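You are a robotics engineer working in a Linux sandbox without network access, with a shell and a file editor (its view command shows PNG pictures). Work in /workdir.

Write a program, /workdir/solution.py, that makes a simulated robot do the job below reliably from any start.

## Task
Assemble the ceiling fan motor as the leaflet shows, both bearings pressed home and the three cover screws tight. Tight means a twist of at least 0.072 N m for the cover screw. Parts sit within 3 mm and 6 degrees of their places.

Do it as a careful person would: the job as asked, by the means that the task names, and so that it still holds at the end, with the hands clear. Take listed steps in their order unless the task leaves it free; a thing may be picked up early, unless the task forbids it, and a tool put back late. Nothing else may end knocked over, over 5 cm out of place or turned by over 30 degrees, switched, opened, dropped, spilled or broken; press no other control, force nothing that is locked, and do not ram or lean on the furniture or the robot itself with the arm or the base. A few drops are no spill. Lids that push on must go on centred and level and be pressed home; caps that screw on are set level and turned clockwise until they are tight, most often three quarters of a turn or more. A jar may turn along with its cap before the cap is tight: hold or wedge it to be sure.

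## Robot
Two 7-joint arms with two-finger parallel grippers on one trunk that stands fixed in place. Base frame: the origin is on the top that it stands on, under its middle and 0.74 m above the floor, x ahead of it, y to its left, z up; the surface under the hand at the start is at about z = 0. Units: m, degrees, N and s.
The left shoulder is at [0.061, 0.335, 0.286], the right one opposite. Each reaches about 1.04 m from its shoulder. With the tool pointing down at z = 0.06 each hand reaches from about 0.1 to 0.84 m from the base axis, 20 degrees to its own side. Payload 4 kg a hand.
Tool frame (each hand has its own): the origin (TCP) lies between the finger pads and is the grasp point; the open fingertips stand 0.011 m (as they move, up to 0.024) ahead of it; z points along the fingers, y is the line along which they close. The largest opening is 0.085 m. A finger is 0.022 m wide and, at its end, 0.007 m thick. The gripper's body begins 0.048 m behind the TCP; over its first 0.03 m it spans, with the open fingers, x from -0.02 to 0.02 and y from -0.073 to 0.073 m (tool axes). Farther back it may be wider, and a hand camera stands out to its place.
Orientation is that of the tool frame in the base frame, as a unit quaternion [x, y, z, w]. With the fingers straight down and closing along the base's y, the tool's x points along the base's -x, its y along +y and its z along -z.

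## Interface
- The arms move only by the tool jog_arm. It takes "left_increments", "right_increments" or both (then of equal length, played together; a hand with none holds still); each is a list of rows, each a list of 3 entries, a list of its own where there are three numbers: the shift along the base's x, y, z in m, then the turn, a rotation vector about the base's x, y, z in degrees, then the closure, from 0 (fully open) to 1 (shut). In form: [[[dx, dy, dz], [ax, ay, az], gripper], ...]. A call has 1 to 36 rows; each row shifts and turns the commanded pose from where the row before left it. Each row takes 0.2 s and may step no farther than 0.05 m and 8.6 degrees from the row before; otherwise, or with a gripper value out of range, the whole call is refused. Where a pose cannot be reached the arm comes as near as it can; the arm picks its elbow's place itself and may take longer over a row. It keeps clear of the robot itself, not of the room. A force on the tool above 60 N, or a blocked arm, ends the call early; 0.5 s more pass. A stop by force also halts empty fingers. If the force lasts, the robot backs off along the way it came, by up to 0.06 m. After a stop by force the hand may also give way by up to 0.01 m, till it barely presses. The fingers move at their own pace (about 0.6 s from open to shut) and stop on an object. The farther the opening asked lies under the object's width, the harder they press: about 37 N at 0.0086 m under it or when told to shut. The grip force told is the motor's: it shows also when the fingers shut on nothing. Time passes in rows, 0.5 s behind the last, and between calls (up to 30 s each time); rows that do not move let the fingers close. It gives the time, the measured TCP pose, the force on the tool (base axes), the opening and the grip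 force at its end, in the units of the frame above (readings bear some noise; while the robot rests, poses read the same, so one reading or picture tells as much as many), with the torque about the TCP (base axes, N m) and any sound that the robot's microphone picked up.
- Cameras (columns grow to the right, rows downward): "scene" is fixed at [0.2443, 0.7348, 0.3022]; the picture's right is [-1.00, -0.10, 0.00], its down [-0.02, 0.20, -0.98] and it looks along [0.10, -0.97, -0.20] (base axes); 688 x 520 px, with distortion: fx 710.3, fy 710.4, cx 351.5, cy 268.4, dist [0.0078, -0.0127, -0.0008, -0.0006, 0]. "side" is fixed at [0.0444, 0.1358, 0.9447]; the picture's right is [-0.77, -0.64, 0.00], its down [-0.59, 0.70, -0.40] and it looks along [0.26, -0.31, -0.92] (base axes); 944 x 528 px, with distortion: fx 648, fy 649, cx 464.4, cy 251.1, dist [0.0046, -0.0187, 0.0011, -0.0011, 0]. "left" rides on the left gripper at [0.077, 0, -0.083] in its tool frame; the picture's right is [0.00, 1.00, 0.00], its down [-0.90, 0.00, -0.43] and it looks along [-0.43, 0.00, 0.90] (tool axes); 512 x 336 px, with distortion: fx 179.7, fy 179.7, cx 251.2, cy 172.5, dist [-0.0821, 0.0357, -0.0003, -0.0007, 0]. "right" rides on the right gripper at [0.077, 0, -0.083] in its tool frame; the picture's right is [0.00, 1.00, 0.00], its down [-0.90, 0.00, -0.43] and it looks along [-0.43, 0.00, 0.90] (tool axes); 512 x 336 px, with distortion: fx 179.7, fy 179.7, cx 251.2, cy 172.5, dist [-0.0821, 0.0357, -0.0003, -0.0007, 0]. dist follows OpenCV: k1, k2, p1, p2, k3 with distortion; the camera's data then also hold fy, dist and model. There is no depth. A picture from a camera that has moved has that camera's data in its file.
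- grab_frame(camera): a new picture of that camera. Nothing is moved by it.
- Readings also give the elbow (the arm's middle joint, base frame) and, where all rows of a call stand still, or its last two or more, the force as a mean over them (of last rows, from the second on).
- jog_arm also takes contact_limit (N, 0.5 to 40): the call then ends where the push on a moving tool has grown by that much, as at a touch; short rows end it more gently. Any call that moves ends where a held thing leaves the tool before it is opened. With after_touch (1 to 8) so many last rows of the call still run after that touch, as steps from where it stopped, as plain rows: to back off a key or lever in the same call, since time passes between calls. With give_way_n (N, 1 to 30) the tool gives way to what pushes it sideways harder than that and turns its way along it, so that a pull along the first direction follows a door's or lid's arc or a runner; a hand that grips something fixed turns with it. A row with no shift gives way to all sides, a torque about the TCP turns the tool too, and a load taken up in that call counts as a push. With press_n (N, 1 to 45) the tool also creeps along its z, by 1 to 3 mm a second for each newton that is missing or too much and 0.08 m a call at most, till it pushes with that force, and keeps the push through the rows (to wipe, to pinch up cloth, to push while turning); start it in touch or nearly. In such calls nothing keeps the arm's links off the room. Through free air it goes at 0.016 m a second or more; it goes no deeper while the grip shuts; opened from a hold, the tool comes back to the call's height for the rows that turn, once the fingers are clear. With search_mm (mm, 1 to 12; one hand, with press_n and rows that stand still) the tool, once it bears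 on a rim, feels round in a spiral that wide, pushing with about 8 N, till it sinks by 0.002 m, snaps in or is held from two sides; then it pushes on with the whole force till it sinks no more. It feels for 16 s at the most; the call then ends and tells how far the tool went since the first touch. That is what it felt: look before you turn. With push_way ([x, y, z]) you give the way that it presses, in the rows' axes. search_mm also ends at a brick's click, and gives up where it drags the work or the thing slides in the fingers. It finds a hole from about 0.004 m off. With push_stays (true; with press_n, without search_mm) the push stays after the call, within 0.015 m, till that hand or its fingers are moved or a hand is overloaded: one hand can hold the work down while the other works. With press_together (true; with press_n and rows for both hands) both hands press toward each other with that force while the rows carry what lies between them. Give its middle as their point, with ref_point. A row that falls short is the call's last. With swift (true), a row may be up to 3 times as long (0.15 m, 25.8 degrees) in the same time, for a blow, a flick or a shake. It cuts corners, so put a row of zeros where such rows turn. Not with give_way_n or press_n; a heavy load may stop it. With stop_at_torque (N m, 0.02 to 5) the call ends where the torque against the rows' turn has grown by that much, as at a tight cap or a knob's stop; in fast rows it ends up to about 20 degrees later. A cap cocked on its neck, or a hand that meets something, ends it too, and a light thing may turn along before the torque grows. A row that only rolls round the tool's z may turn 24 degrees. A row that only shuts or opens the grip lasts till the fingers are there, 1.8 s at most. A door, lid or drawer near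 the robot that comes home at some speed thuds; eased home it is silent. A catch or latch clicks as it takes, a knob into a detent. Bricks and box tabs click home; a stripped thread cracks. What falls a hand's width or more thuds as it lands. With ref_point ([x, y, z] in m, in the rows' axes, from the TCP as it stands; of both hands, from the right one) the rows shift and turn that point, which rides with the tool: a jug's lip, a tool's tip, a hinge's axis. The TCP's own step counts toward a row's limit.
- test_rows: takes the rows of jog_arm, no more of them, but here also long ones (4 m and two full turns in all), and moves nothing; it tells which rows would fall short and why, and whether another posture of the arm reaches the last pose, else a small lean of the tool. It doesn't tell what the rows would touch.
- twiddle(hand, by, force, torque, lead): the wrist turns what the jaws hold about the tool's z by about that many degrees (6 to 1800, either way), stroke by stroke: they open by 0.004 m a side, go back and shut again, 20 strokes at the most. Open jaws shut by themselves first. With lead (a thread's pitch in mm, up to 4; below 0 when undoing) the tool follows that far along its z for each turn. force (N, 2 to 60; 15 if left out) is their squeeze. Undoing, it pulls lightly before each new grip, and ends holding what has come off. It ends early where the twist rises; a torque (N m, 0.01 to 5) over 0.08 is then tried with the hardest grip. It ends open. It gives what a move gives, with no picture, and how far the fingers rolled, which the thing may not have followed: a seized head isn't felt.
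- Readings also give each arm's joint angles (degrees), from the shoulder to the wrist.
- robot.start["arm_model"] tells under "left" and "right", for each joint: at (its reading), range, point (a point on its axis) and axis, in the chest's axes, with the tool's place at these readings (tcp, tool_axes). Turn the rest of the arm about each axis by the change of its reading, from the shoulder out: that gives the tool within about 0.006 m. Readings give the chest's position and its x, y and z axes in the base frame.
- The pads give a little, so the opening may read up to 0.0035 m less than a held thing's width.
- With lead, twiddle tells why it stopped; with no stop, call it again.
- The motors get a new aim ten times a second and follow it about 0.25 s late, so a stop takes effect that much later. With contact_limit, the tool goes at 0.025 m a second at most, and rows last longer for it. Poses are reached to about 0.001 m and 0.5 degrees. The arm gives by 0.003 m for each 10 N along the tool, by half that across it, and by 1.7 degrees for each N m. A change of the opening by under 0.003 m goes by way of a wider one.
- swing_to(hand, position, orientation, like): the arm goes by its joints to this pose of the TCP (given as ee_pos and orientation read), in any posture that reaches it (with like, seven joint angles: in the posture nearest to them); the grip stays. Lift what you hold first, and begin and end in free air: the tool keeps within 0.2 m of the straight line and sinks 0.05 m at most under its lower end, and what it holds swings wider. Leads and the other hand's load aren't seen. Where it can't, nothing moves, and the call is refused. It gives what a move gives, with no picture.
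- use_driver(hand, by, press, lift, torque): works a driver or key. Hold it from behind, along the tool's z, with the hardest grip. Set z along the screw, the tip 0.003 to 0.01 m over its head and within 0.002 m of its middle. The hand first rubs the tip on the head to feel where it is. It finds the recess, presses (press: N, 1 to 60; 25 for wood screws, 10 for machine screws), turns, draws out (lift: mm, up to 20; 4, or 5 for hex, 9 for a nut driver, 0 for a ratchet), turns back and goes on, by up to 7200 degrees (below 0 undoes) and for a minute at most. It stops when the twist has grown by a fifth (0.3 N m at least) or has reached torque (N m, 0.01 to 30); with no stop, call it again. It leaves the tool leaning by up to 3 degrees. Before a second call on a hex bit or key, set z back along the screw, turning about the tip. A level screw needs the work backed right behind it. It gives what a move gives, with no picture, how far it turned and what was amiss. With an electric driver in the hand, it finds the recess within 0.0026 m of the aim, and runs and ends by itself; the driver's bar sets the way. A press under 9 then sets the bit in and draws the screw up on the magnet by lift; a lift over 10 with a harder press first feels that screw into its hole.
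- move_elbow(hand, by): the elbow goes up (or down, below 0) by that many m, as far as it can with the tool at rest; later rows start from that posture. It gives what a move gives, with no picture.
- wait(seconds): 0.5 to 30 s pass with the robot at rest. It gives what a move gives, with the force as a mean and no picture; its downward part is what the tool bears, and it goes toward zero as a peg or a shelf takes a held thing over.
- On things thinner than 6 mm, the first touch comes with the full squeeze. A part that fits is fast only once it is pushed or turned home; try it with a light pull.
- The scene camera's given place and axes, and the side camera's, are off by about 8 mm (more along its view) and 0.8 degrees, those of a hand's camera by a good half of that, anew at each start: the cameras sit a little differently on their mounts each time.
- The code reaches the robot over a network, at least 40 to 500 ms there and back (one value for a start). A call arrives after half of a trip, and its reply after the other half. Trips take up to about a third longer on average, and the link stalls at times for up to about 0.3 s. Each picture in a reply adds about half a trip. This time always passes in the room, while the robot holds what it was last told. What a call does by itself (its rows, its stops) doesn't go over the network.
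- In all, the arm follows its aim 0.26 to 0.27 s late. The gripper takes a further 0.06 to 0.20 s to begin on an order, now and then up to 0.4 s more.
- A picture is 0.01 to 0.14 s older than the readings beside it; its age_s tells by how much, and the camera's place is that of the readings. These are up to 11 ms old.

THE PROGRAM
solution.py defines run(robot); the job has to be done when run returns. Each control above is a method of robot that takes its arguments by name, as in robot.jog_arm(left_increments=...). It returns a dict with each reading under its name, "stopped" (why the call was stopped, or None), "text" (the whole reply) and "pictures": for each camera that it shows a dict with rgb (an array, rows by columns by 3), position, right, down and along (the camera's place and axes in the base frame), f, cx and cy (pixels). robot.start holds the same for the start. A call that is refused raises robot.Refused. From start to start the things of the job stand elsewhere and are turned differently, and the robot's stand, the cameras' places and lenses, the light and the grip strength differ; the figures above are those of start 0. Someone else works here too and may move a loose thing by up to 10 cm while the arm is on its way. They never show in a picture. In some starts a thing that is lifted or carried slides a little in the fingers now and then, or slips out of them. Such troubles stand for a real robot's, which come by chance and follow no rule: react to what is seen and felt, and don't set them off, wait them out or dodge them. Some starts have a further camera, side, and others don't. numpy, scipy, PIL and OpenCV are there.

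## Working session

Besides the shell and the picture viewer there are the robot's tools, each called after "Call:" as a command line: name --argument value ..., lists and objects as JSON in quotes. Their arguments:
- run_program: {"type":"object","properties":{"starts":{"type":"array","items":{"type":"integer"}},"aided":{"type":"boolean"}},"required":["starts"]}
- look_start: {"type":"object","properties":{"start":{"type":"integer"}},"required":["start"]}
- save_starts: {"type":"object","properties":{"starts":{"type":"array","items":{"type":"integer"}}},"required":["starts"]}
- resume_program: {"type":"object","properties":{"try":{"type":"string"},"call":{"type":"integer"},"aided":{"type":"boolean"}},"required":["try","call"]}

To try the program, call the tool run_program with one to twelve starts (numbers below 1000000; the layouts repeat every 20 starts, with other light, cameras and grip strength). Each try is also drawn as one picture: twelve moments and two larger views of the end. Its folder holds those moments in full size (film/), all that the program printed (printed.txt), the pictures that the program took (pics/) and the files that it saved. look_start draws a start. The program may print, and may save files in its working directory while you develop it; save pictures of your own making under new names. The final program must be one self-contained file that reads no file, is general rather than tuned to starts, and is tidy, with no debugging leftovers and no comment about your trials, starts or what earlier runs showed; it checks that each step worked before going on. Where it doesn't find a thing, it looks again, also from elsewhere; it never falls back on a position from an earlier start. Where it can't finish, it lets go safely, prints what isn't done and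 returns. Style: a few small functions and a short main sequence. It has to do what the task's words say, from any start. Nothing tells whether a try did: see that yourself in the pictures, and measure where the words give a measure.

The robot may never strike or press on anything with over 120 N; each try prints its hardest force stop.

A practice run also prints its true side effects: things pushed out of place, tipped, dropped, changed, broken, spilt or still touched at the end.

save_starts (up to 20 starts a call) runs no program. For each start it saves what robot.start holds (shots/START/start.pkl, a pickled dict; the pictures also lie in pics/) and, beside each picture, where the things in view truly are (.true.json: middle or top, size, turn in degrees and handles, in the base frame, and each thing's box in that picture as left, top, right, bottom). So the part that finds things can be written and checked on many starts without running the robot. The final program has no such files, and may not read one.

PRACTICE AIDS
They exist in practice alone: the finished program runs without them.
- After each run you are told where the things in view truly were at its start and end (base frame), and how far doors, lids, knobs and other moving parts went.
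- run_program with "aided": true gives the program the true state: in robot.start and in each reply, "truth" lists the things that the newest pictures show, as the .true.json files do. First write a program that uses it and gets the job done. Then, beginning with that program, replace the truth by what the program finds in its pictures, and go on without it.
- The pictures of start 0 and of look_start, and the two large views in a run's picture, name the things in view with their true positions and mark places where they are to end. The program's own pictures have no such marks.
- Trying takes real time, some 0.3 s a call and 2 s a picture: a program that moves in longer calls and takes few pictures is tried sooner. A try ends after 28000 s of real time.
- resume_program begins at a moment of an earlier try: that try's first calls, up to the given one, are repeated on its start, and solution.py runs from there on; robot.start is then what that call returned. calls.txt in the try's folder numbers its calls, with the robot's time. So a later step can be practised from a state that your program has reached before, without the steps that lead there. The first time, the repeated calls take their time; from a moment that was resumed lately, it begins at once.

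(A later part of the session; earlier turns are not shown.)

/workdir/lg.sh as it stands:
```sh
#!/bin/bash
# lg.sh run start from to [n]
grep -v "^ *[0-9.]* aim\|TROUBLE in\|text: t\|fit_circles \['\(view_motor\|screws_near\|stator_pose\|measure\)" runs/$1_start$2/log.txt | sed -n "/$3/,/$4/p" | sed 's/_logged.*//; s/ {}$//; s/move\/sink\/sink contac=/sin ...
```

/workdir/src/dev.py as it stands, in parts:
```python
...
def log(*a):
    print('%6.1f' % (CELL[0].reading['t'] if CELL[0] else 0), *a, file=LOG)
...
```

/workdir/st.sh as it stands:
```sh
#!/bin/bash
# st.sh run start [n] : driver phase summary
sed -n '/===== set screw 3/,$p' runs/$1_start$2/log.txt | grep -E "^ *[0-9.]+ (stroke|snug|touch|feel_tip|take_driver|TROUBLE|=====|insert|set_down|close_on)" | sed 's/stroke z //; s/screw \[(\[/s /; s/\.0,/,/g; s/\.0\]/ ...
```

```bash
cd /workdir && for s in 35; do echo "--- $s"; ./st.sh 022 $s 1,110 | cut -c1-135; done
```

```text
--- 35
 597.6 ===== set screw 3 True call 470 real 920
 626.9 close_on screwdriver miss [ 0.1 -0.4 1.1] w 0.0262 grip 30.8
 631.3 take_driver held [ 1. -0.6 132. ] w 0.0262
 637.4 touch -1.1
 639.8 feel_tip held [ 0. 0.4 130.9] w 0.0262 true mid [array([-0.6, -0.5, 53.3]
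 663.9 [51. 48.9 48.8 48.5] off [ 1.3 -0.1] rose 0 tip [ 0. 0.4 130.9] j7 -119 mid [-0.7 -0.9 53.4] s 1, -0, 42], 5, 0
 680.4 [51.4 51.3] off [-0.1 0.4] rose 0 tip [ -0.7 0.3 130.9] j7 47 mid [-0.2 0.5 53.2] s 0, -1, 42], -72, 0
 686.7 touch 2.3
 706.0 [47.4 45.9 45.9 45.7] off [ 0.2 -0.3] rose 0 tip [ -0.7 0.3 133.2] j7 -123 mid [-0.6 0.1 53.9] s 1, -1, 42], 96, 0
 712.5 touch 0.0
 735.7 [45.6 45.3 45.2 44.8] off [-0.5 -0.3] rose 0 tip [ -0.6 0.3 133.2] j7 -123 mid [-0.6 -0.8 53. ] s 1, -0, 41], -174, 0
 755.3 [45.1 44.9 44.7 44.3] off [-0.1 -0. ] rose 0 tip [ -0.1 0.2 133.2] j7 -125 mid [-1.1 -0.2 53.5] s 1, 1, 41], -83, 0
 776.4 [44.4 44. 43.8 43.6] off [-0.3 0.1] rose 0 tip [ -0.6 0.1 133.2] j7 -125 mid [-1.2 -0.9 53.8] s 1, -0, 40], 6, 0
 796.7 [43.8 43.6 43.4 43.3] off [ 0.4 -0.1] rose 0 tip [ -0. 0.2 133.2] j7 -126 mid [-1.2 -1.1 53.5] s 1, 0, 39], 97, 0
 819.3 [43.3 43.1 42.9 42.6] off [0. 0.] rose 0 tip [ -0.1 0.1 133.2] j7 -126 mid [-0.7 -0.8 53.8] s 1, 1, 39], -174, 0
 836.1 [42.6 42.4] off [-0.1 0.2] rose 0 tip [ -0.3 0. 133.2] j7 41 mid [-0.3 0.6 53.6] s 1, -0, 39], 96, 0
 846.0 [42.3] off [-0.5 0.2] rose 0 tip [ -0.3 0. 133.2] j7 123 mid [-1.4 0.2 53.5] s 1, 0, 39], 96, 0
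 853.4 [45.5 44.8] off [ 0.1 -0.1] rose 0 tip [ -0.3 0. 133.2] j7 40 mid [-0.8 0.7 54. ] s -1, 0, 39], 64, 0
 868.5 [45.1 43.3 42.3] off [ 0.2 -0.9] rose 0 tip [ -0.3 0. 133.2] j7 -44 mid [-0.7 -0.8 53.5] s 1, 0, 38], 2, 0
 885.2 [45. 43.2 41.9] off [0.4 0.9] rose 0 tip [ -0.3 0. 133.2] j7 -44 mid [-0.1 0.2 53.1] s 2, 0, 38], -85, 0
 899.9 [43.4 41.9] off [-0.3 -0.9] rose 0 tip [ -0.3 0. 133.2] j7 40 mid [-1.3 0.5 53.1] s 0, -1, 38], -86, 0
 912.6 [43. 42.] off [1.3 0.9] rose 0 tip [ -0.3 0. 133.2] j7 38 mid [-1. 0.4 53.2] s 2, -1, 38], -88, 0
 924.8 [44.9 44.9] off [-0.6 -0.4] rose 0 tip [ -0.3 0. 133.2] j7 39 mid [-0.8 0.3 54.1] s 1, 3, 38], -160, 0
 936.5 [44.6 44.5] off [-0.2 0. ] rose 0 tip [ -0.3 0. 133.2] j7 38 mid [-0.8 0.8 53.7] s -3, 0, 38], -174, 0
 942.2 touch 0.1
 955.1 [44.8 44.6] off [ 0.1 -0.1] rose 0 tip [ -0.3 0. 133.3] j7 38 mid [-0.4 0.6 53.9] s -3, -1, 38], -175, 0
 964.3 [44.7 44.6] off [-0.4 -0.3] rose 0 tip [ -0.3 0. 133.3] j7 37 mid [-0.3 0.4 53.9] s 0, -3, 38], -176, 0
 976.6 [44.2 44.2] off [0.6 0.8] rose 0 tip [ -0.3 0. 133.3] j7 37 mid [-1. 1. 53.5] s 2, -5, 38], -176, 0
 988.9 [44.8 41.7] off [1.7 0. ] rose 0 tip [ -0.3 0. 133.3] j7 37 mid [-1.3 0.9 54. ] s 1, -2, 38], -177, 0
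1001.4 [43.5 41.5] off [1.4 0.9] rose 0 tip [ -0.3 0. 133.3] j7 37 mid [-1.3 1.1 53.8] s 2, -1, 38], -177, 0
1011.3 [41.9] off [1.7 1.5] rose 0 tip [ -0.3 0. 133.3] j7 118 mid [-1.9 0.8 53.2] s 2, 1, 38], -178, 0
1021.1 [44.6 40.7] off [-0. -0.8] rose 0 tip [ -0.3 0. 133.3] j7 38 mid [-0.7 1.1 54. ] s 2, 6, 38], -178, 0
1033.5 [44.4 40.6] off [1. 0.1] rose 0 tip [ -0.3 0. 133.3] j7 36 mid [-1.3 0.8 53.9] s -2, 4, 38], -178, 0
1039.2 touch -0.1
1048.7 [47.1] off [ 0.4 -0.5] rose 0 tip [ -0.3 0. 133.2] j7 118 mid [-2.1 0.7 53.3] s -3, 3, 38], -178, 0
1049.8 TROUBLE in tighten screw 1 : the bit does not turn the screw
1066.4 touch -2.5
1068.8 feel_tip held [ -2.5 -0.6 130.7] w 0.0262 true mid [array([-1.3, -0.3, 53. ]
1083.9 insert screwdriver
1117.9 close_on screwdriver miss [-0.6 -0.6 -0.2] w 0.0257 grip 30.6
1122.3 take_driver held [ 0.8 -1.1 130.7] w 0.0257
1128.4 touch -1.1
1130.8 feel_tip held [ 1. 0.9 129.6] w 0.0257 true mid [array([ 1.7, 0.3, 52.4]
1149.0 [45.3 44.1] off [ 0.7 -0.2] rose 1 tip [ 1. 0.9 129.6] j7 96 mid [ 0.3 0.8 51.7] s 1, -0, 38], 162, 0
1152.0 snug True T [0, 0.01, 0.17] mid [ 0.6 0.4 52.5] s 1, -1, 38], 153, 0
1153.4 ===== tighten screw 1 True call 839 real 1944
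1174.3 [49.8 48.8 48.4 48.2] off [0.3 0.1] rose 0 tip [ 1. 0.9 129.6] j7 -124 mid [ 0.9 -0.5 51.8] s 1, -0, 42], -105, 0
1197.4 [49.1 48.1 48. 47.8] off [ 0.2 -0.5] rose 0 tip [ 0.8 0.5 129.6] j7 -123 mid [ 0.3 -0.9 52.4] s 1, 1, 42], -14, 0
1220.1 [47.9 47.6 47.4 47.2] off [-0.2 0.2] rose 0 tip [ 0.3 0.2 129.6] j7 -122 mid [ 0.7 -1. 51.8] s 1, 0, 41], 77, 0
1243.2 [47.2 46.9 46.8 46.6] off [ 0.1 -0.2] rose 0 tip [ 0.3 0.1 129.6] j7 -122 mid [-0.1 -0.7 52.2] s 1, 1, 40], 166, 0
1265.7 [46.5 46.2 46.1 45.9] off [0.2 0.2] rose 0 tip [ 0. 0.1 129.6] j7 -122 mid [ 0.3 -0.9 52.5] s 1, 1, 40], -103, 0
1288.5 [46.1 45.9 45.7 45.5] off [ 0.1 -0.1] rose 0 tip [ -0.2 0.2 129.6] j7 -122 mid [ 0.4 -0.9 52.1] s 1, 1, 39], -13, 0
1311.3 [45.5 45.3 45.1 45. ] off [-0.3 0.2] rose 0 tip [ -0.4 0.1 129.6] j7 -122 mid [ 0.5 -0.4 52.6] s 1, 0, 39], 77, 0
1332.8 [44.6 44.7 44.4 44.2] off [-0.1 -0.1] rose 0 tip [ -0.3 -0. 129.6] j7 -122 mid [ 0.2 0.2 51.8] s 1, 1, 38], 166, 0
1345.8 [44.1 44. ] off [ 0.1 -0.1] rose 1 tip [ -0.3 0.1 129.6] j7 70 mid [ 1.4 0.9 52.6] s 1, 1, 38], 108, 0
1349.9 snug True T [-0.15, 0.07, 0.13] mid [ 1.1 1. 52.5] s 0, 0, 38], 96, 0
1351.0 ===== tighten screw 2 True call 943 real 2339
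1365.5 [43.3 39.9] off [2. 3.] rose 1 tip [ -0.3 0.1 129.6] j7 87 mid [-8.7 0.8 51.4] s -1, -5, 43], -121, 0
1373.4 snug False T [0.23, -0.4, 0.11] mid [-8.8 1.5 52. ] s -16, -15, 43], -121, 0
1378.4 touch 5.0
1388.7 [42.9 35.8] off [2.5 0.9] rose 1 tip [ -0.3 0.1 134.6] j7 63 mid [-8.6 1. 51.3] s -4, -3, 43], -121, 0
1396.5 snug False T [0.03, -0.38, 0.09] mid [-8.6 0.9 52. ] s -19, -7, 43], -121, 0
1402.5 touch 9.4
1415.9 [43.7 32.3] off [3. 1.] rose 1 tip [ -0.3 0.1 143.9] j7 54 mid [-8.1 0.5 51.2] s -5, -3, 43], -121, 0
1423.8 snug False T [0, -0.39, 0.07] mid [-8. 0.7 51.8] s -20, -6, 43], -121, 0
1430.6 touch -0.7
1441.4 [42.3] off [-1. -0.5] rose 0 tip [ -0.3 0.1 143.3] j7 113 mid [-7.6 0.6 51.5] s 2, -0, 43], -121, 0
1453.1 [42.7 30.3] off [3.4 1.2] rose 1 tip [ -0.3 0.1 143.3] j7 49 mid [-7.3 0.5 51.5] s -8, -4, 43], -121, 0
1461.2 snug False T [-0.11, -0.38, 0.08] mid [-6.9 0.5 52.3] s -21, -4, 43], -121, 0
1476.1 [43.2 30.8] off [3.2 1.6] rose 1 tip [ -0.3 0.1 143.3] j7 47 mid [-7. 1.3 52. ] s -4, -7, 43], -121, 0
1484.0 snug False T [0, -0.29, 0.06] mid [-6. 0.9 51.4] s -15, -7, 43], -121, 0
1496.8 [42.8 31. ] off [3.6 1.7] rose 1 tip [ -0.3 0.1 143.3] j7 50 mid [-5.4 0.8 52.2] s -5, -3, 43], -121, 0
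1504.8 snug False T [-0.09, -0.22, 0.05] mid [-5.3 1.3 51.8] s -15, -3, 43], -121, 0
1512.0 touch -3.3
1527.2 [43.1 32.5] off [2.5 2.1] rose 0 tip [ -0.3 0.1 140. ] j7 36 mid [-4. 1.2 52.4] s -3, -3, 43], -121, 0
1534.9 touch -7.8
1548.6 [43.4 40.8] off [2.9 1.5] rose 0 tip [ -0.3 0.1 132.1] j7 35 mid [-3.1 0.6 52.9] s -3, -2, 43], -122, 0
1555.3 touch -0.2
1569.0 [43.2 40.6] off [ 2. -1.1] rose 0 tip [ -0.3 0.1 131.9] j7 35 mid [-3.5 0.4 52.5] s -4, -1, 43], -122, 0
1582.6 [42.7 40.6] off [3.5 1.4] rose 0 tip [ -0.3 0.1 131.9] j7 35 mid [-3. 0.6 52.5] s -3, -2, 43], -122, 0
1596.2 [42.8 40.7] off [1.3 1.9] rose 0 tip [ -0.3 0.1 131.9] j7 35 mid [-3.7 1.3 52.6] s -3, -2, 43], -122, 0
1607.5 [42.9 40.7] off [0.3 0.5] rose 0 tip [ -0.3 0.1 131.9] j7 35 mid [-3. 0.1 52.6] s -3, -2, 43], -122, 0
1613.9 touch 2.0
1621.6 [42.5] off [-0.6 -0. ] rose 0 tip [ -0.3 0.1 133.9] j7 113 mid [-3.8 0.4 52.4] s -2, -1, 43], -122, 0
1628.6 touch -1.9
1641.0 [43.6 40.8] off [ 1.4 -0.2] rose 0 tip [ -0.3 0.1 132. ] j7 34 mid [-3.5 0.4 52.8] s -5, -1, 43], -122, 0
1647.8 touch 0.1
1661.5 [42.6 40.6] off [1.8 0.6] rose 0 tip [ -0.3 0.1 132.1] j7 34 mid [-3.2 0.2 52.7] s -6, -5, 43], -123, 0
1672.7 [43.3 40.9] off [ 1.9 -0.6] rose 0 tip [ -0.3 0.1 132.1] j7 34 mid [-3.5 0.7 53. ] s -7, -5, 43], -128, 0
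1686.3 [43.3 40.6] off [ 3. -1.2] rose 0 tip [ -0.3 0.1 132.1] j7 34 mid [-3.4 0.9 52.7] s -5, -3, 43], -129, 0
1697.1 [41.9] off [-0.6 -0.1] rose 0 tip [ -0.3 0.1 132.1] j7 111 mid [-4.6 0.8 52. ] s 4, -3, 43], -130, 0
1703.7 touch 2.3
1713.5 [43.7 38.2] off [3.5 1. ] rose 0 tip [ -0.3 0.1 134.4] j7 34 mid [-4.7 0.5 52.6] s -3, -5, 43], -134, 0
1719.8 touch 4.6
1730.6 [42.5] off [-0.1 0.4] rose 0 tip [ -0.3 0.1 139. ] j7 112 mid [-5.7 0.8 52.5] s 3, -4, 43], -134, 0
1737.6 touch -4.3
1749.8 [43.4 37.9] off [3.1 0. ] rose 0 tip [ -0.3 0.1 134.7] j7 34 mid [-3.9 1.1 52.6] s -3, -4, 43], -134, 0
1756.0 touch 3.7
1768.9 [43.1 36.4] off [3. 0.7] rose 0 tip [ -0.3 0.1 138.4] j7 34 mid [-3.9 0.5 52.8] s -2, -4, 43], 171, 0
1776.0 touch 0.5
1786.9 [42.3] off [-1. 1.4] rose 0 tip [ -0.3 0.1 138.9] j7 112 mid [-5.1 0.2 52.2] s 5, -2, 43], 171, 0
1794.3 [42.1] off [-1.2 0.4] rose 0 tip [ -0.3 0.1 138.9] j7 112 mid [-5.5 0.5 52. ] s 5, 1, 43], 171, 0
1806.9 [43.5 33.9] off [2.2 2.5] rose 0 tip [ -0.3 0.1 138.9] j7 35 mid [-3.5 1.1 52.8] s -4, -2, 43], 171, 0
1821.0 [42.9 34.1] off [2. 0.9] rose 0 tip [ -0.3 0.1 138.9] j7 35 mid [-3.2 1.1 53. ] s -5, 1, 43], 171, 0
1828.5 touch -6.7
1841.5 [43.5 40.9] off [1.4 1.4] rose 0 tip [ -0.3 0.1 132.2] j7 35 mid [-2.5 0.4 53.1] s -4, 1, 43], 171, 0
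1848.0 touch 0.2
1861.7 [42.5 40.6] off [0.5 0.3] rose 0 tip [ -0.3 0.1 132.4] j7 35 mid [-3. 0.6 53. ] s -4, 1, 43], 171, 0
1863.4 TROUBLE in tighten screw 3 : the bit does not turn the screw
1874.2 touch -2.4
```

```bash
cd /workdir && cat > st.sh <<'EOF'
#!/bin/bash
# st.sh run start [range] : driver phase summary; plain strokes are shown as dots
sed -n '/===== set screw 3/,$p' runs/$1_start$2/log.txt | grep -E "^ *[0-9.]+ (stroke|snug|touch|feel_tip|TROUBLE|=====|insert|set_down)" | sed 's/stroke z //; s/screw \[(\[/s /; s/\.0,/,/g; s/\.0\]/]/g; s/)\]$//; s/  */ /g; s/rose 0 //; s/True call.*//; s/ j7 [-0-9]*//' | cut -c1-150 | awk -v all="$4" '{ if (all=="" && $0 ~ /^ ?[0-9.]+ \[[0-9.]+ [0-9.]+ [0-9.]+ [0-9.]+ ?\] off/ && prev) {printf "%s ", $5; d=1} else { if (d) print ""; d=0; print; }; prev = ($0 ~ /^ ?[0-9.]+ \[[0-9.]+ [0-9.]+ [0-9.]+ [0-9.]+ ?\] off/) }' | sed -n "${3:-1,60}p"
EOF
for s in 2 34; do echo "--- $s"; ./st.sh 022 $s 1,62; done
```

```text
--- 2
 980.6 ===== set screw 3 
1021.6 touch -1.4
1024.0 feel_tip held [ 1. 0.4 129.6] w 0.0261 true mid [array([ 0.1, -0.4, 52.7]
1047.6 [51.6 49.1 48.9 48.7] off [ 0.4 -0.1] tip [ 1. 0.4 129.6] mid [-1.3 0.3 52.3] s 1, 1, 42], -60, 0
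48.3] 
1085.3 [51.5 51.2] off [0.3 0.2] tip [ 0.6 0.4 129.6] mid [ 0.3 -0.1 55.8] s 0, 0, 42], 24, 0
1090.8 touch 5.6
1109.5 [46.8 46.3 45.4 45.2] off [-0.1 -0.3] tip [ 0.6 0.4 135.2] mid [-1.8 0.3 55.4] s 1, 0, 41], -156, 0
44.6] 43.9] 43.1] 42.7] 
1213.5 [42.7 42.5] off [ 0.2 -0.2] tip [ 0.8 0. 135.2] mid [ 0.8 0. 55.7] s 2, 0, 39], 114, 0
1223.0 [42.4] off [0.2 0.1] tip [ 0.8 0. 135.2] mid [-0.4 1.3 55.6] s 1, 0, 39], 113, 0
1236.4 [43.1 42.6 42.2] off [-1.6 -0.3] tip [ 0.8 0. 135.2] mid [ 0.3 -1.2 55.4] s 1, 1, 38], 21, 0
1253.9 [45. 42.6 42.1] off [ 1. -0.9] tip [ 0.8 0. 135.2] mid [ 0.2 -1. 55.3] s 1, 1, 38], -69, 0
1268.5 [45. 44.7] off [-0.6 -0.6] tip [ 0.8 0. 135.2] mid [ 0.9 0.1 55.9] s 3, 4, 38], -118, 0
1274.1 touch 0.1
1284.7 [43.6 41.7] off [-0.5 -1. ] tip [ 0.8 0. 135.3] mid [ 1. -0.3 56. ] s 1, 1, 38], -158, 0
1293.0 [46.8] off [-1.2 0.8] tip [ 0.8 0. 135.3] mid [-0.5 1.6 57.1] s 5, 1, 38], -158, 0
1300.3 [46.7] off [-0.8 -0.1] tip [ 0.8 0. 135.3] mid [-0. 1.5 57. ] s 1, 4, 38], -158, 0
1307.4 [46.8] off [0.7 0.6] tip [ 0.8 0. 135.3] mid [-1. 1.2 57.1] s -3, 1, 38], -158, 0
1313.4 touch 2.0
1324.4 [44.8 44.3] off [0.3 0.3] tip [ 0.8 0. 137.3] mid [ 0.9 0. 57.6] s -3, 1, 38], -178, 0
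1342.2 [44.8 43.8 42.9 40.8] off [0.9 2.1] tip [ 0.8 0. 137.3] mid [-1.3 -0.6 58.1] s -2, -5, 38], -178, 0
1353.9 [47.4] off [-0.2 -0.1] tip [ 0.8 0. 137.3] mid [-0.4 0.9 60.7] s 1, -3, 38], -178, 0
1358.1 [47.7] off [-0.3 -0.3] tip [ 0.8 0. 137.3] mid [-0.6 0.8 61. ] s 3, -3, 38], -178, 0
1365.2 [47.3] off [0.1 0.7] tip [ 0.8 0. 137.3] mid [-0.9 1.3 60.6] s 5, -3, 38], -178, 0
1371.0 touch 2.7
1382.1 [44.8 44.8] off [0.2 0.1] tip [ 0.8 0. 140. ] mid [ 0.9 -0.2 60.8] s 4, -2, 38], -178, 0
1387.7 touch -0.1
1400.3 [44.9 44.8] off [0.5 0.1] tip [ 0.8 0. 139.9] mid [ 0.5 -0.2 60.7] s 5, 0, 38], -178, 0
1412.2 [45. 44.9] off [-0.4 0.9] tip [ 0.8 0. 139.9] mid [ 1.3 0.2 60.8] s 5, 2, 38], -178, 0
1421.4 [44.8 44.8] off [ 0.2 -0.1] tip [ 0.8 0. 139.9] mid [ 1. 0. 60.7] s 2, 4, 38], -178, 0
1433.6 [45.1 44.7] off [0.6 0.7] tip [ 0.8 0. 139.9] mid [ 0.8 0.6 60.6] s -0, 4, 38], -178, 0
1439.1 touch -0.0
1451.8 [44.9 44.9] off [-0.4 -0.5] tip [ 0.8 0. 139.9] mid [ 1.4 -0.3 60.8] s -1, 3, 38], -179, 0
1452.8 TROUBLE in tighten screw 1 : the bit does not turn the screw
1465.1 touch -2.5
1467.5 feel_tip held [ 2. -1.1 137.4] w 0.0252 true mid [array([ 1.1, -0.2, 60. ]
1482.5 insert screwdriver
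1522.8 touch -1.1
1525.2 feel_tip held [ -0.5 0.4 129.7] w 0.0253 true mid [array([-0.8, 0.1, 52.8]
1544.9 [47.1 45.8 44. ] off [ 0.5 -0. ] rose 1 tip [ -0.5 0.4 129.7] mid [-0.5 -0.4 52.7] s 0, 0, 38], 159, 0
1546.9 snug True T [0.03, 0.12, 0.14] mid [-1.1 -0.6 52.8] s 0, 1, 38], 154, 0
1548.4 ===== tighten screw 1 
1569.7 [50.8 48.8 48.8 48.6] off [-2. -1.] tip [ -0.5 0.4 129.7] mid [-3.1 -0.5 52.3] s 2, 1, 42], -73, 0
1579.7 [53.] off [ 0.1 -0.1] tip [ -1.3 0.2 129.7] mid [-1.3 1.4 55.7] s 1, 1, 42], -74, 0
1585.9 touch 5.7
1603.4 [46.2 46. 45.8 45.5] off [-0.1 -0.2] tip [ -1.3 0.2 135.4] mid [-2.9 -0. 55.9] s 1, 1, 42], 16, 0
1609.8 touch -0.0
1632.5 [46.4 45.4 45.2 45. ] off [0.4 0.3] tip [ -1.1 0.1 135.4] mid [-2.9 -0.3 55.4] s 1, 1, 41], 107, 0
1643.4 [49.1] off [-0.4 -0.1] tip [ -1.3 0. 135.4] mid [-2. 1. 59.5] s 1, 1, 41], 106, 0
1649.3 touch 3.8
1666.3 [46.7 44.7 44.7 44.5] off [ 0.2 -0.5] tip [ -1.3 0. 139.2] mid [-3. -0.2 59.7] s 1, 1, 41], -74, 0
1679.5 [48.1] off [-0.7 0.6] tip [ -1.3 -0.2 139.2] mid [-2.1 0.7 62.3] s 2, 1, 41], -74, 0
1685.0 touch 4.5
1702.3 [45.8 44.6 44.4 44.1] off [-0.1 0.3] tip [ -1.3 -0.2 143.7] mid [-3.1 -0.1 63.8] s 1, 1, 40], 106, 0
43.5] 43. 
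1763.5 [45.9 45.7] off [-0.1 -0.3] tip [ -2. -0.1 143.7] mid [-0.9 -0.3 67.4] s 1, 0, 39], -163, 0
1769.0 touch 2.9
1787.9 [42.9 42.7 42.5 42.2] off [0.1 0.1] tip [ -2. -0.1 146.6] mid [-3.4 -0. 66.8] s 1, 0, 38], -74, 0
1807.7 [42.6 42.8 41.8] off [-0. 0.4] tip [ -2. -0.1 146.6] mid [-1.3 -1.5 67.4] s 1, 1, 38], 107, 0
1825.0 [44.7 42.6 41.6] off [-1.3 0.2] tip [ -2. -0.1 146.6] mid [-2. -1.8 67.1] s 1, 1, 38], 106, 0
1837.9 [43.9 42. ] off [ 1. -0.5] tip [ -2. -0.1 146.6] mid [-1.1 0.4 67.6] s 1, 0, 38], 106, 0
--- 34
 590.2 ===== set screw 3 
 630.1 touch -1.4
 632.5 feel_tip held [ -0.5 -0.1 129.5] w 0.0261 true mid [array([-0.6, -0. , 52.9]
 657.0 [49.3 49. 48.6 48.4] off [ 0.7 -0. ] tip [ -0.5 -0.1 129.5] mid [-2.2 0.5 51.9] s -0, 1, 42], -44, 0
47.8] 47. 46.8] 46.1] 45.4] 44.6] 44. 
 827.9 [44.3 44.3] off [-0.1 0.2] rose 1 tip [ -1.3 0.3 129.5] mid [-1.3 0.6 52.8] s 123, 36, 43], 171, 0
 830.9 snug True T [0.03, -0.04, 0.14] mid [-0.4 0.6 52.4] s -1, 1, 38], -156, 0
 832.0 ===== tighten screw 1 
 855.0 [49.9 48.7 48.5 48.4] off [0.3 0.5] tip [ -1.3 0.3 129.5] mid [-2. 0.9 51.9] s 0, 1, 42], -41, 0
47.9] 47.3] 46.8] 46.1] 45.5] 45. 44.2] 
1027.9 [44.7 44.2 44.1] off [ 0.5 -0.2] rose 1 tip [ -2.6 -0.1 129.5] mid [-2.4 -0.8 52.6] s -1, 2, 38], 158, 0
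1031.9 snug True T [-0.06, -0.02, 0.13] mid [-3.2 -1. 52.4] s -3, 3, 38], 147, 0
1033.0 ===== tighten screw 2 
1048.2 [51.9 51.3] off [0.2 0.5] tip [ -2.6 -0.1 129.5] mid [ 0. -0.8 51.8] s 91, -90, 38], 147, 0
1066.7 [49.5 48.5 48.3 48. ] off [ 1. -0.3] tip [ -2.6 -0.1 129.5] mid [-2.3 -0.1 51.5] s 91, -89, 38], 147, 0
47.2] 46.8] 45.9] 45.3] 45. 44.1] 43.8] 
1226.0 snug True T [0.04, 0.02, 0.16] mid [-2.3 -0. 52.1] s -34, -122, 38], -158, 0
1227.0 ===== tighten screw 3 
1237.3 touch -0.4
1239.8 feel_tip held [ -2.5 -1.1 129.1] w 0.0261 true mid [array([-1.3, -1.4, 51.8]
1254.7 insert screwdriver
1267.8 ===== put the screwdriver back 
1355.5 insert TROUBLE the dust seal does not go in
1355.5 TROUBLE in fit the dust seal : the dust seal does not go in
1372.5 set_down dust seal
1446.9 insert dust seal
1461.7 ===== fit the dust seal 
```

```bash
cd /workdir && for s in 8 26 30; do echo "--- $s"; ./st.sh 022 $s 1,300 | grep -n -E "TROUBLE|=====|feel_tip|insert|set_down|touch [-0-9]*[2-9]\.|touch [-0-9][0-9]\." | cut -c1-120| head -40; done; echo; ./st.sh 022 31 1,30
```

```text
--- 8
1: 674.5 ===== set screw 3 
2: 717.6 touch -1.3
3: 720.1 feel_tip held [ -1. 0.4 130.4] w 0.0261 true mid [array([-0.6, -0.5, 53.4]
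8: 949.0 ===== tighten screw 1 
12:1178.9 ===== tighten screw 2 
26:1451.2 touch -0.7
31:1504.5 touch -0.2
36:1554.7 touch -0.3
38:1565.7 TROUBLE in tighten screw 3 : the bit does not turn the screw
39:1578.0 touch -2.8
40:1580.6 feel_tip held [ 9. -1.1 127.6] w 0.0251 true mid [array([ 2.8, -1.2, 51.3]
41:1596.5 insert screwdriver
42:1641.5 touch -1.1
43:1644.0 feel_tip held [ 0.5 0.4 130.2] w 0.0251 true mid [array([-1.2, -0.1, 52.8]
45:1672.3 touch 2.4
47:1696.7 touch -0.2
52:1770.7 touch -0.1
57:1826.8 touch -0.3
62:1884.1 touch -0.3
67:1942.0 touch -14.3
69:1956.1 touch 14.1
71:1975.2 touch -14.1
73:1990.8 touch 13.9
75:2010.0 touch -14.1
77:2025.8 touch 14.0
79:2047.1 touch -14.1
81:2061.8 touch 13.9
85:2090.2 TROUBLE in tighten screw 3 : the bit does not turn the screw
86:2102.3 touch -2.5
87:2104.8 feel_tip TROUBLE the tip of the screwdriver does not show
89:2115.5 feel_tip TROUBLE the tip of the screwdriver does not show
90:2123.7 touch -0.1
91:2126.2 feel_tip TROUBLE the tip of the screwdriver does not show
92:2133.2 set_down screwdriver
93:2168.7 TROUBLE in tighten screw 3 : the fingers missed the screwdriver
94:2202.0 TROUBLE in tighten screw 3 : the fingers missed the screwdriver
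95:2237.0 TROUBLE in tighten screw 3 : the fingers missed the screwdriver
96:2241.1 ===== tighten screw 3 False call 1527 real 3897
--- 26
1: 731.7 ===== set screw 3 
2: 782.8 touch -1.5
3: 785.9 feel_tip held [ -1. -0.1 130.5] w 0.0260 true mid [array([-1.5, 0.1, 53.5]
8:1028.0 ===== tighten screw 1 
14:1091.0 touch 7.0
17:1121.4 ===== tighten screw 2 
20:1157.7 touch 5.9
22:1183.5 touch -6.2
31:1301.0 touch 14.7
38:1369.4 touch -0.1
48:1483.0 touch -0.1
50:1499.5 TROUBLE in tighten screw 3 : the bit does not turn the screw
51:1512.0 touch -2.3
52:1515.1 feel_tip held [ -0.5 -0.6 130.8] w 0.0253 true mid [array([-1. , 0.2, 53.3]
53:1534.4 insert screwdriver
54:1589.2 touch -1.1
55:1592.3 feel_tip held [ -0.5 0.4 130.3] w 0.0253 true mid [array([-2.3, 0.2, 52.7]
60:1834.7 ===== tighten screw 3 
62:1846.3 feel_tip held [ 0. -0.6 130.3] w 0.0253 true mid [array([-1.5, 0.2, 53. ]
63:1865.1 insert screwdriver
64:1882.0 ===== put the screwdriver back 
65:1978.2 insert dust seal
66:1996.8 ===== fit the dust seal 
--- 30
1: 783.9 ===== set screw 3 
2: 830.7 touch -1.3
3: 833.7 feel_tip held [ 0. -0.1 129.6] w 0.0260 true mid [array([-0.5, -0.4, 52.2]
7:1060.9 ===== tighten screw 1 
11:1130.7 touch 5.3
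23:1366.4 ===== tighten screw 2 
28:1446.9 touch 3.4
32:1531.0 touch 3.9
40:1679.0 touch -0.2
45:1744.2 touch 3.6
51:1804.6 touch 2.1
57:1872.3 touch 3.4
58:1874.1 TROUBLE in tighten screw 3 : the screwdriver has slid in the fingers
59:1888.4 touch -2.4
60:1891.3 feel_tip held [ -2. -1.1 148.9] w 0.0254 true mid [array([-1.3, -0.6, 71.7]
61:1908.8 insert screwdriver
62:1961.7 touch -1.3
63:1964.6 feel_tip held [ -0.5 -0.1 129.5] w 0.0251 true mid [array([ 0.2, -0.5, 52.2]
66:1992.0 ===== tighten screw 3 
68:2003.8 feel_tip held [ 2. -1.1 129.7] w 0.0251 true mid [array([-0.1, -0.2, 52.3]
69:2022.0 insert screwdriver
70:2036.3 ===== put the screwdriver back 
71:2115.3 insert dust seal
72:2130.3 ===== fit the dust seal 

 821.6 ===== set screw 3 
 873.5 touch -1.1
 876.6 feel_tip held [ 1. -0.1 129.8] w 0.0260 true mid [array([ 0.3, -0.9, 52.9]
 900.5 [50.4 48.7 48.5 48.5] off [ 0.7 -0. ] tip [ 1. -0.1 129.8] mid [-0.7 0.5 52.3] s -1, 1, 42], -81, 0
47.9] 47.2] 46.8] 46.3] 45.6] 45. 44.4] 
1103.2 [44.3 44.1 44.1] off [0.1 0. ] rose 1 tip [ 0.4 0.2 129.8] mid [ 0.8 -0. 52.9] s -0, 0, 38], 165, 0
1107.5 snug True T [-0.09, 0.06, 0.14] mid [-0.1 0.3 52.7] s -0, -0, 38], 158, 0
1109.4 ===== tighten screw 1 
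1133.0 [43. 42.9 42.9 43.1] off [-0.7 -1.7] tip [ 0.4 0.2 129.8] mid [-1.6 0.6 52.9] s 7, 4, 43], 123, 0
1141.4 touch 2.5
1166.2 [47.3 46.3 46.2 45.9] off [1. 1.5] tip [ 0.4 0.2 132.3] mid [ 0.1 0.1 52.2] s -0, -0, 42], -105, 0
1174.1 touch -0.2
1200.6 [47.4 45.8 45.6 45.4] off [ 0.5 -0.8] tip [ 0.4 0.4 132.1] mid [-0.5 -0.5 52.5] s 1, 1, 42], -13, 0
45. 44.3] 43.7] 43.1] 42.4] 
1353.1 [43.2 42.3] off [0. 0.2] tip [ -0.4 -0.1 132. ] mid [ 0.6 0.1 52.4] s 0, 1, 38], -13, 0
1368.6 [45.3 42.3] off [-0.7 -0.4] tip [ -0.4 -0.1 132. ] mid [ 1.2 -0.6 52.4] s 0, 2, 38], -19, 0
1387.3 [45.2 43.4 42.2] off [ 0.5 -1. ] tip [ -0.4 -0.1 132. ] mid [ 0.6 -0.8 52.3] s 1, -0, 38], -107, 0
1408.6 [45.1 43. 41.8] off [0.2 0.4] tip [ -0.4 -0.1 132. ] mid [ 0.7 -0.7 51.9] s 1, 2, 38], 163, 0
1424.0 [41.8] off [-0.8 -1.5] tip [ -0.4 -0.1 132. ] mid [-0.7 0.6 51.9] s -0, 1, 38], 163, 0
1440.4 [45. 42.9 41.6] off [ 0.9 -0.6] rose 1 tip [ -0.4 -0.1 132. ] mid [ 0.8 -0.5 52.7] s 2, 2, 38], 109, 0
1447.4 snug True T [-0.05, 0.09, 0.18] mid [-0.3 -0.6 52.7] s 0, 1, 38], 94, 0
1449.4 ===== tighten screw 2 
1474.1 [47.6 46.3 46.1 46. ] off [ 0.6 -0.8] tip [ -0.4 -0.1 132. ] mid [-1.3 -0.7 52.1] s 1, 0, 42], -1, 0
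1482.2 touch 0.0
1508.7 [46. 45.9 45.7 45.4] off [-0. 0.4] tip [ -0.5 -0.1 132.1] mid [-0.7 -0.5 52.5] s 0, -0, 42], 91, 0
44.9] 44.4] 43.9] 43.2] 42.8] 
1664.2 [42.8 42.6 42.4] off [-0. -0.] tip [ -1.4 0. 132. ] mid [ 0. -1.1 52.5] s 1, 1, 38], 91, 0
1677.0 [42.3] off [0.2 0.1] tip [ -1.4 0. 132. ] mid [-0.2 1.2 51.4] s 0, 1, 38], 90, 0
1691.0 [45. 42.1] off [-0.6 0.3] tip [ -1.4 0. 132. ] mid [ 0.3 -0.3 52.2] s 0, 1, 38], 82, 0
1703.9 [42.2] off [-0.1 -1. ] tip [ -1.4 0. 132. ] mid [-0.7 0.4 52.3] s 2, 0, 38], 82, 0
```

```bash
cd /workdir && ./st.sh 022 8 12,24 | cut -c1-130; ./lg.sh 022 8 "===== set screw 2" "===== set screw 3" 40 190; ./st.sh 022 26 17,34 | cut -c1-130
```

```text
1178.9 ===== tighten screw 2 
1200.5 [50.9 50.7 47.5 47.4] off [0.3 0.1] tip [ -1.2 0.2 130.4] mid [-1. -0.3 51.8] s 1, -1, 42], 55, 0
1207.1 touch 1.2
1230.6 [46.2 46. 45.6 45.4] off [1.9 0.3] tip [ -0.6 0.9 131.6] mid [-1. -0.3 52. ] s 1, 0, 42], 148, 0
44.6] 44.1] 43.7] 43.2] 42.6] 
1355.6 [42.4] off [-0.3 0.4] tip [ -1.9 0.2 131.6] mid [-0.1 1. 51. ] s 1, 1, 39], 59, 0
1367.2 [43.3 42.1] off [0.9 1.5] tip [ -1.9 0.2 131.6] mid [-0.6 0.1 51.7] s -1, -1, 39], -30, 0
1377.7 [40.2] off [ 1.6 -1.1] tip [ -1.9 0.2 131.6] mid [-1.3 1.1 51.8] s -3, 2, 39], -31, 0
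1389.0 [44.5 42.2] off [ 0.5 -1. ] tip [ -1.9 0.2 131.6] mid [ 0.2 0.3 51.9] s 1, 1, 39], -34, 0
1402.0 [43.5 42.2] off [0.4 0.9] tip [ -1.9 0.2 131.6] mid [ 0.9 0.2 51.9] s 2, 2, 39], -37, 0
1415.0 [44.4 42.1] off [-0.2 -0.5] tip [ -1.9 0.2 131.6] mid [-0.6 0.1 51.7] s -0, -1, 39], -37, 0
1425.2 [42.2] off [0.4 1.6] tip [ -1.9 0.2 131.6] mid [-1.2 0.6 51.8] s 2, -0, 39], -37, 0
1434.6 [45.2 40.1] off [ 1.4 -1.1] tip [ -1.9 0.2 131.6] mid [-0.1 0.7 50.8] s -3, 5, 39], -23, 0
 615.0 ===== set screw 2 True call 473 real 935
 621.5 #476 p053_find_screw_set_screw
 621.5 find_screw TROUBLE no screw is to be seen in the block
 627.8 #482 p054_find_screw_set_screw
 627.8 find_screw TROUBLE no screw is to be seen in the block
 634.6 #488 p055_find_screw_set_screw
 634.6 fit_circles ['find_screw'] shift [-0.  -0.2  0. ] tilt 0.0 q 0.96
 634.6 find_screw [ 0.5045 -0.3954  0.033 ] err [-0.5 -0.4  0. ] tilt 0.0/0
 650.0 close_on screw miss [ 0.8 -0.3  0.3] w 0.0088 grip 19.1
 653.0 pinch_screw held [ 8.1 -0.  35.1] w 0.0088
 656.6 #509 p056_set_screw
 663.9 #516 sink 3.5 [0.3973, -0.3127, 0.0782] F [0.4, -0.4, 0.8] T [0.01, 0.0, -0.01] w 0.0088 row 5: touch
 665.4    sunk: foot [ 0.396  -0.3146  0.0422] F [0.4, -0.4, 0.8] T [0.01, 0.0, -0.01]
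 667.9 #520 sink 3.5 [0.3972, -0.3142, 0.0727] F [-0.3, -0.4, 0.0] T [-0.03, 0.01, -0.02] w 0.0088 row 7: touch
 670.0    sunk: foot [ 0.3958 -0.316   0.0367] F [-0.3, -0.4, 0.0] T [-0.03, 0.01, -0.02]
 672.2 insert screw
 674.5 #525 p057_check_screw_set_screw
 674.5 check_screw seen 0.92 err [-1.5  0.3  0. ] tilt 0.0/0 [([0.396, -0.316, 0.043], 0)]
 674.5 ===== set screw 3 True call 525 real 1027
1121.4 ===== tighten screw 2 
1138.9 [43.3 44.3] off [1.6 2.6] rose 1 tip [ -1.9 0.1 139.4] mid [-9.1 -0.4 53.5] s -4, -6, 43], -108, 0
1150.0 snug False T [0.2, -0.35, 0.07] mid [-9.5 0.1 53.4] s -17, -14, 43], -108, 0
1157.7 touch 5.9
1174.1 [42.6 38.1] off [ 0. -0.4] tip [ -1.9 0.1 145.3] mid [-8.7 0.2 53.3] s -1, -1, 43], -107, 0
1183.5 touch -6.2
1197.4 [43.3 44.8] off [1.4 2.5] rose 1 tip [ -1.9 0.1 139. ] mid [-9.3 -0.8 52.7] s -4, -6, 43], -107, 0
1208.5 snug False T [0.26, -0.13, 0.02] mid [-9.4 0.4 53. ] s -15, -14, 43], -107, 0
1218.9 [41.9] off [0.2 0.9] tip [ -1.9 0.1 139. ] mid [-8.4 0.1 52.9] s -1, -2, 43], -107, 0
1238.2 [42.5 43.2 32.4] off [-0.3 -0.1] tip [ -1.9 0.1 139. ] mid [-7.3 0.3 53.3] s -3, 0, 43], -107, 0
1254.7 [40.6] off [0.3 1.4] tip [ -1.9 0.1 139. ] mid [-7.9 -0.2 53.5] s 0, -4, 43], -107, 0
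1273.4 [43.1 42.9 31.8] off [-0.1 0.3] tip [ -1.9 0.1 139. ] mid [-6.4 0.8 53.8] s 1, 0, 43], -107, 0
1283.6 touch -20.6
1293.9 [55.4] off [-4.4 -2.1] tip [ -1.9 0.1 118.4] mid [-1.9 -1.4 52.9] s 5, 3, 43], -122, 0
1301.0 touch 14.7
1311.9 [48.9] off [0.1 0.6] tip [ -1.9 0.1 133.1] mid [-2.1 -1.1 53. ] s 1, 0, 43], -122, 0
1319.8 touch 0.0
1330.7 [48.2] off [-0.9 -1. ] tip [ -1.9 0.1 133.1] mid [-2.4 -0.6 53.3] s 0, -2, 43], -122, 0
```

```bash
cd /workdir && ./lg.sh 022 23 "===== find" "not to be seen" 24 200; echo; ./lg.sh 022 34 "===== put the" "===== fit the dust" 50 170
```

```text
  88.7 ===== find the parts True call 54 real 152
  91.0 #58 p015_inspect_find_place
  91.0 find small black bearing [ 0.3447 -0.4298  0.    ] err [-0.3  0.2  0. ] tilt 0.0/0
  94.3 #62 p016_pick_place_fit_black_bearing
  94.3 fit_circles ['pick'] shift [-0.1 -0.1  0. ] tilt 0.0 q 0.54
 107.2 close_on small black bearing miss [0.5 1.  0.1] w 0.0316 grip 28.9
 110.5 #78 p017_look_in_hand_pick_place_fit_black_bearin
 110.5 fit_circles ['look_in_hand'] shift [0.4 0.7 0.4] tilt 0.0 q 0.65
 110.5 look_in_hand small black bearing held [ 0.   0.5 27.9] [-0.002 -0.006 -1.   ] w 0.0316 err [-0.3 -0.5  0.1] tilt 0.0/1
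 110.5 pick small black bearing hand roll 3 tilt 0
 115.8 #82 p018_look_in_hand_place_fit_black_bearing_log
 115.8 fit_circles ['look_in_hand'] shift [-0.1 -0.   0. ] tilt 0.2 q 0.22
 115.8 look_in_hand TROUBLE the small black bearing has slid in the fingers
 123.6 #89 p019_inspect_find_place
 128.3 #93 p020_places_to_try_find_place
 133.6 #97 p021_inspect_find_place
 138.1 #101 p022_inspect_find_place
 142.8 #105 p023_inspect_find_place
 146.4 #109 p024_places_to_try_find_place
 151.3 #113 p025_inspect_find_place
 154.9 #117 p026_inspect_find_place
 161.1 #121 p027_inspect_find_place
 165.5 #125 p028_places_to_try_find_place
 169.3 #129 p029_inspect_find_place

1267.8 ===== put the screwdriver back True call 842 real 2337
1273.2 #846 p063_view_motor_fit_seal
1279.3 #850 p064_view_motor_fit_seal
1279.3 view_motor [ 0.5242 -0.297   0.    ] err [-0.8 -1.   0. ] tilt 0.0/0 yaws [-45.0, -45.0]
1284.1 #854 p065_inspect_find_place
1284.1 find dust seal [ 0.5546 -0.4329  0.    ] err [-0.4 -0.9  0. ] tilt 0.0/0
1288.3 #858 p066_pick_place_fit_seal
1288.3 fit_circles ['pick'] shift [-0.2 -0.3  0. ] tilt 0.0 q 0.98
1298.9 close_on dust seal miss [0.2 0.  0. ] w 0.0317 grip 19.3
1302.1 #871 p067_look_in_hand_pick_place_fit_seal
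1302.1 fit_circles ['look_in_hand'] shift [-0.1  0.9  0.3] tilt 0.1 q 0.87
1302.1 look_in_hand dust seal held [-0.8  0.  25.5] [-0.005 -0.001 -1.   ] w 0.0317 err [-0.1 -0.5 -0.2] tilt 0.1/0
1302.1 pick dust seal hand roll -64 tilt 0
1307.4 #875 p068_look_in_hand_place_fit_seal
1307.4 fit_circles ['look_in_hand'] shift [-0.2  0.1 -0.6] tilt 0.7 q 0.64
1307.4 look_in_hand dust seal held [-1.  -0.1 26.1] [-0.012 -0.001 -1.   ] w 0.0317 err [-1.1 -0.4 -1.1] tilt 0.7/0
1313.3 #881 sink 3.5 [0.5278, -0.2963, 0.1484] F [-0.8, -0.6, 0.1] T [0.04, 0.01, -0.01] w 0.0317 row 7: touch
1315.2    sunk: foot [ 0.5263 -0.2969  0.1223] F [-0.8, -0.6, 0.1] T [0.04, 0.01, -0.01]
1315.2 #882 sink 10.0 [0.5275, -0.2966, 0.1427] F [-0.5, 0.8, 0.5] T [-0.03, -0.03, 0.02] w 0.0317 row 10: touch
1317.7    sunk: foot [ 0.5261 -0.2972  0.1166] F [-0.5, 0.8, 0.5] T [-0.03, -0.03, 0.02]
1322.4 #889 sink 3.5 [0.5271, -0.2968, 0.1428] F [0.0, -0.3, 0.3] T [0.0, -0.04, 0.01] w 0.0317 row 4: touch
1323.9    sunk: foot [ 0.5257 -0.2974  0.1167] F [0.0, -0.3, 0.3] T [0.0, -0.04, 0.01]
1323.9 #890 sink 10.0 [0.5277, -0.2965, 0.1425] F [0.8, 0.9, 1.3] T [-0.03, 0.01, 0.0] w 0.0317 row 5: touch
1325.5    sunk: foot [ 0.5263 -0.2971  0.1164] F [0.8, 0.9, 1.3] T [-0.03, 0.01, 0.0]
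1330.2 #897 sink 3.5 [0.5247, -0.2961, 0.1431] F [3.1, -0.3, -1.1] T [0.02, -0.1, -0.03] w 0.0317 row 5: touch
1331.7    sunk: foot [ 0.5234 -0.2967  0.117 ] F [3.1, -0.3, -1.1] T [0.02, -0.1, -0.03]
1331.7 #898 sink 10.0 [0.5247, -0.2959, 0.1427] F [1.5, 1.1, 0.2] T [0.07, -0.05, -0.02] w 0.0317 row 6: touch {'heard': 'pop'}
1333.4    sunk: foot [ 0.5234 -0.2964  0.1166] F [1.5, 1.1, 0.2] T [0.07, -0.05, -0.02]
1333.4 #899 move/rise/insert  [0.5246, -0.2959, 0.1435] F [3.8, 0.5, -3.4] T [0.03, -0.09, 0.01] w 0.0317  {'heard': 'snap'}
1338.1 #905 sink 3.5 [0.5272, -0.2966, 0.143] F [0.1, 0.0, 0.0] T [-0.01, -0.03, 0.0] w 0.0317 row 4: touch
1339.4    sunk: foot [ 0.5258 -0.2972  0.1169] F [0.1, 0.0, 0.0] T [-0.01, -0.03, 0.0]
1339.4 #906 sink 10.0 [0.5278, -0.2973, 0.1425] F [-0.9, 1.5, 2.0] T [0.06, 0.01, 0.01] w 0.0317 row 6: touch
1341.1    sunk: foot [ 0.5265 -0.2978  0.1164] F [-0.9, 1.5, 2.0] T [0.06, 0.01, 0.01]
1343.5 #910 sink 3.5 [0.5257, -0.2946, 0.1432] F [0.7, -0.1, 1.2] T [0.0, 0.01, 0.0] w 0.0317 row 4: touch
1344.8    sunk: foot [ 0.5242 -0.2952  0.1171] F [0.7, -0.1, 1.2] T [0.0, 0.01, 0.0]
1344.8 #911 sink 10.0 [0.5256, -0.2946, 0.1422] F [0.3, -0.9, 0.3] T [-0.02, -0.01, 0.0] w 0.0317 row 7: touch {'heard': 'pop'}
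1346.7    sunk: foot [ 0.5243 -0.2954  0.1161] F [0.3, -0.9, 0.3] T [-0.02, -0.01, 0.0]
1346.7 #912 move/rise/insert  [0.5253, -0.2936, 0.1445] F [4.0, -0.1, -2.0] T [-0.03, -0.11, 0.02] w 0.0317  {'heard': 'snap'}
1351.6 #918 sink 3.5 [0.5251, -0.2978, 0.143] F [2.8, 0.9, 1.0] T [0.03, -0.06, -0.02] w 0.0317 row 3: touch
1352.8    sunk: foot [ 0.5238 -0.2985  0.1169] F [2.8, 0.9, 1.0] T [0.03, -0.06, -0.02]
1352.8 #919 sink 10.0 [0.5257, -0.2977, 0.1424] F [1.2, 1.3, 0.8] T [0.04, -0.06, -0.01] w 0.0317 row 7: touch
1354.7    sunk: foot [ 0.5244 -0.2984  0.1163] F [1.2, 1.3, 0.8] T [0.04, -0.06, -0.01]
1355.5 insert TROUBLE the dust seal does not go in
1368.5 #925 sink 4 [0.5537, -0.4331, 0.031] F [-0.1, 0.3, 0.7] T [0.03, -0.01, -0.03] w 0.0317 row 17: touch
1372.5    sunk: foot [ 0.5531 -0.4326  0.0049] F [-0.1, 0.3, 0.7] T [0.03, -0.01, -0.03]
1372.5 set_down dust seal
1380.2 #932 p069_view_motor_fit_seal
1386.4 #936 p070_view_motor_fit_seal
1386.4 view_motor [ 0.5236 -0.297   0.    ] err [-0.4 -1.   0. ] tilt 0.0/0 yaws [-45.0, -45.0]
1391.0 #940 p071_inspect_find_place
```

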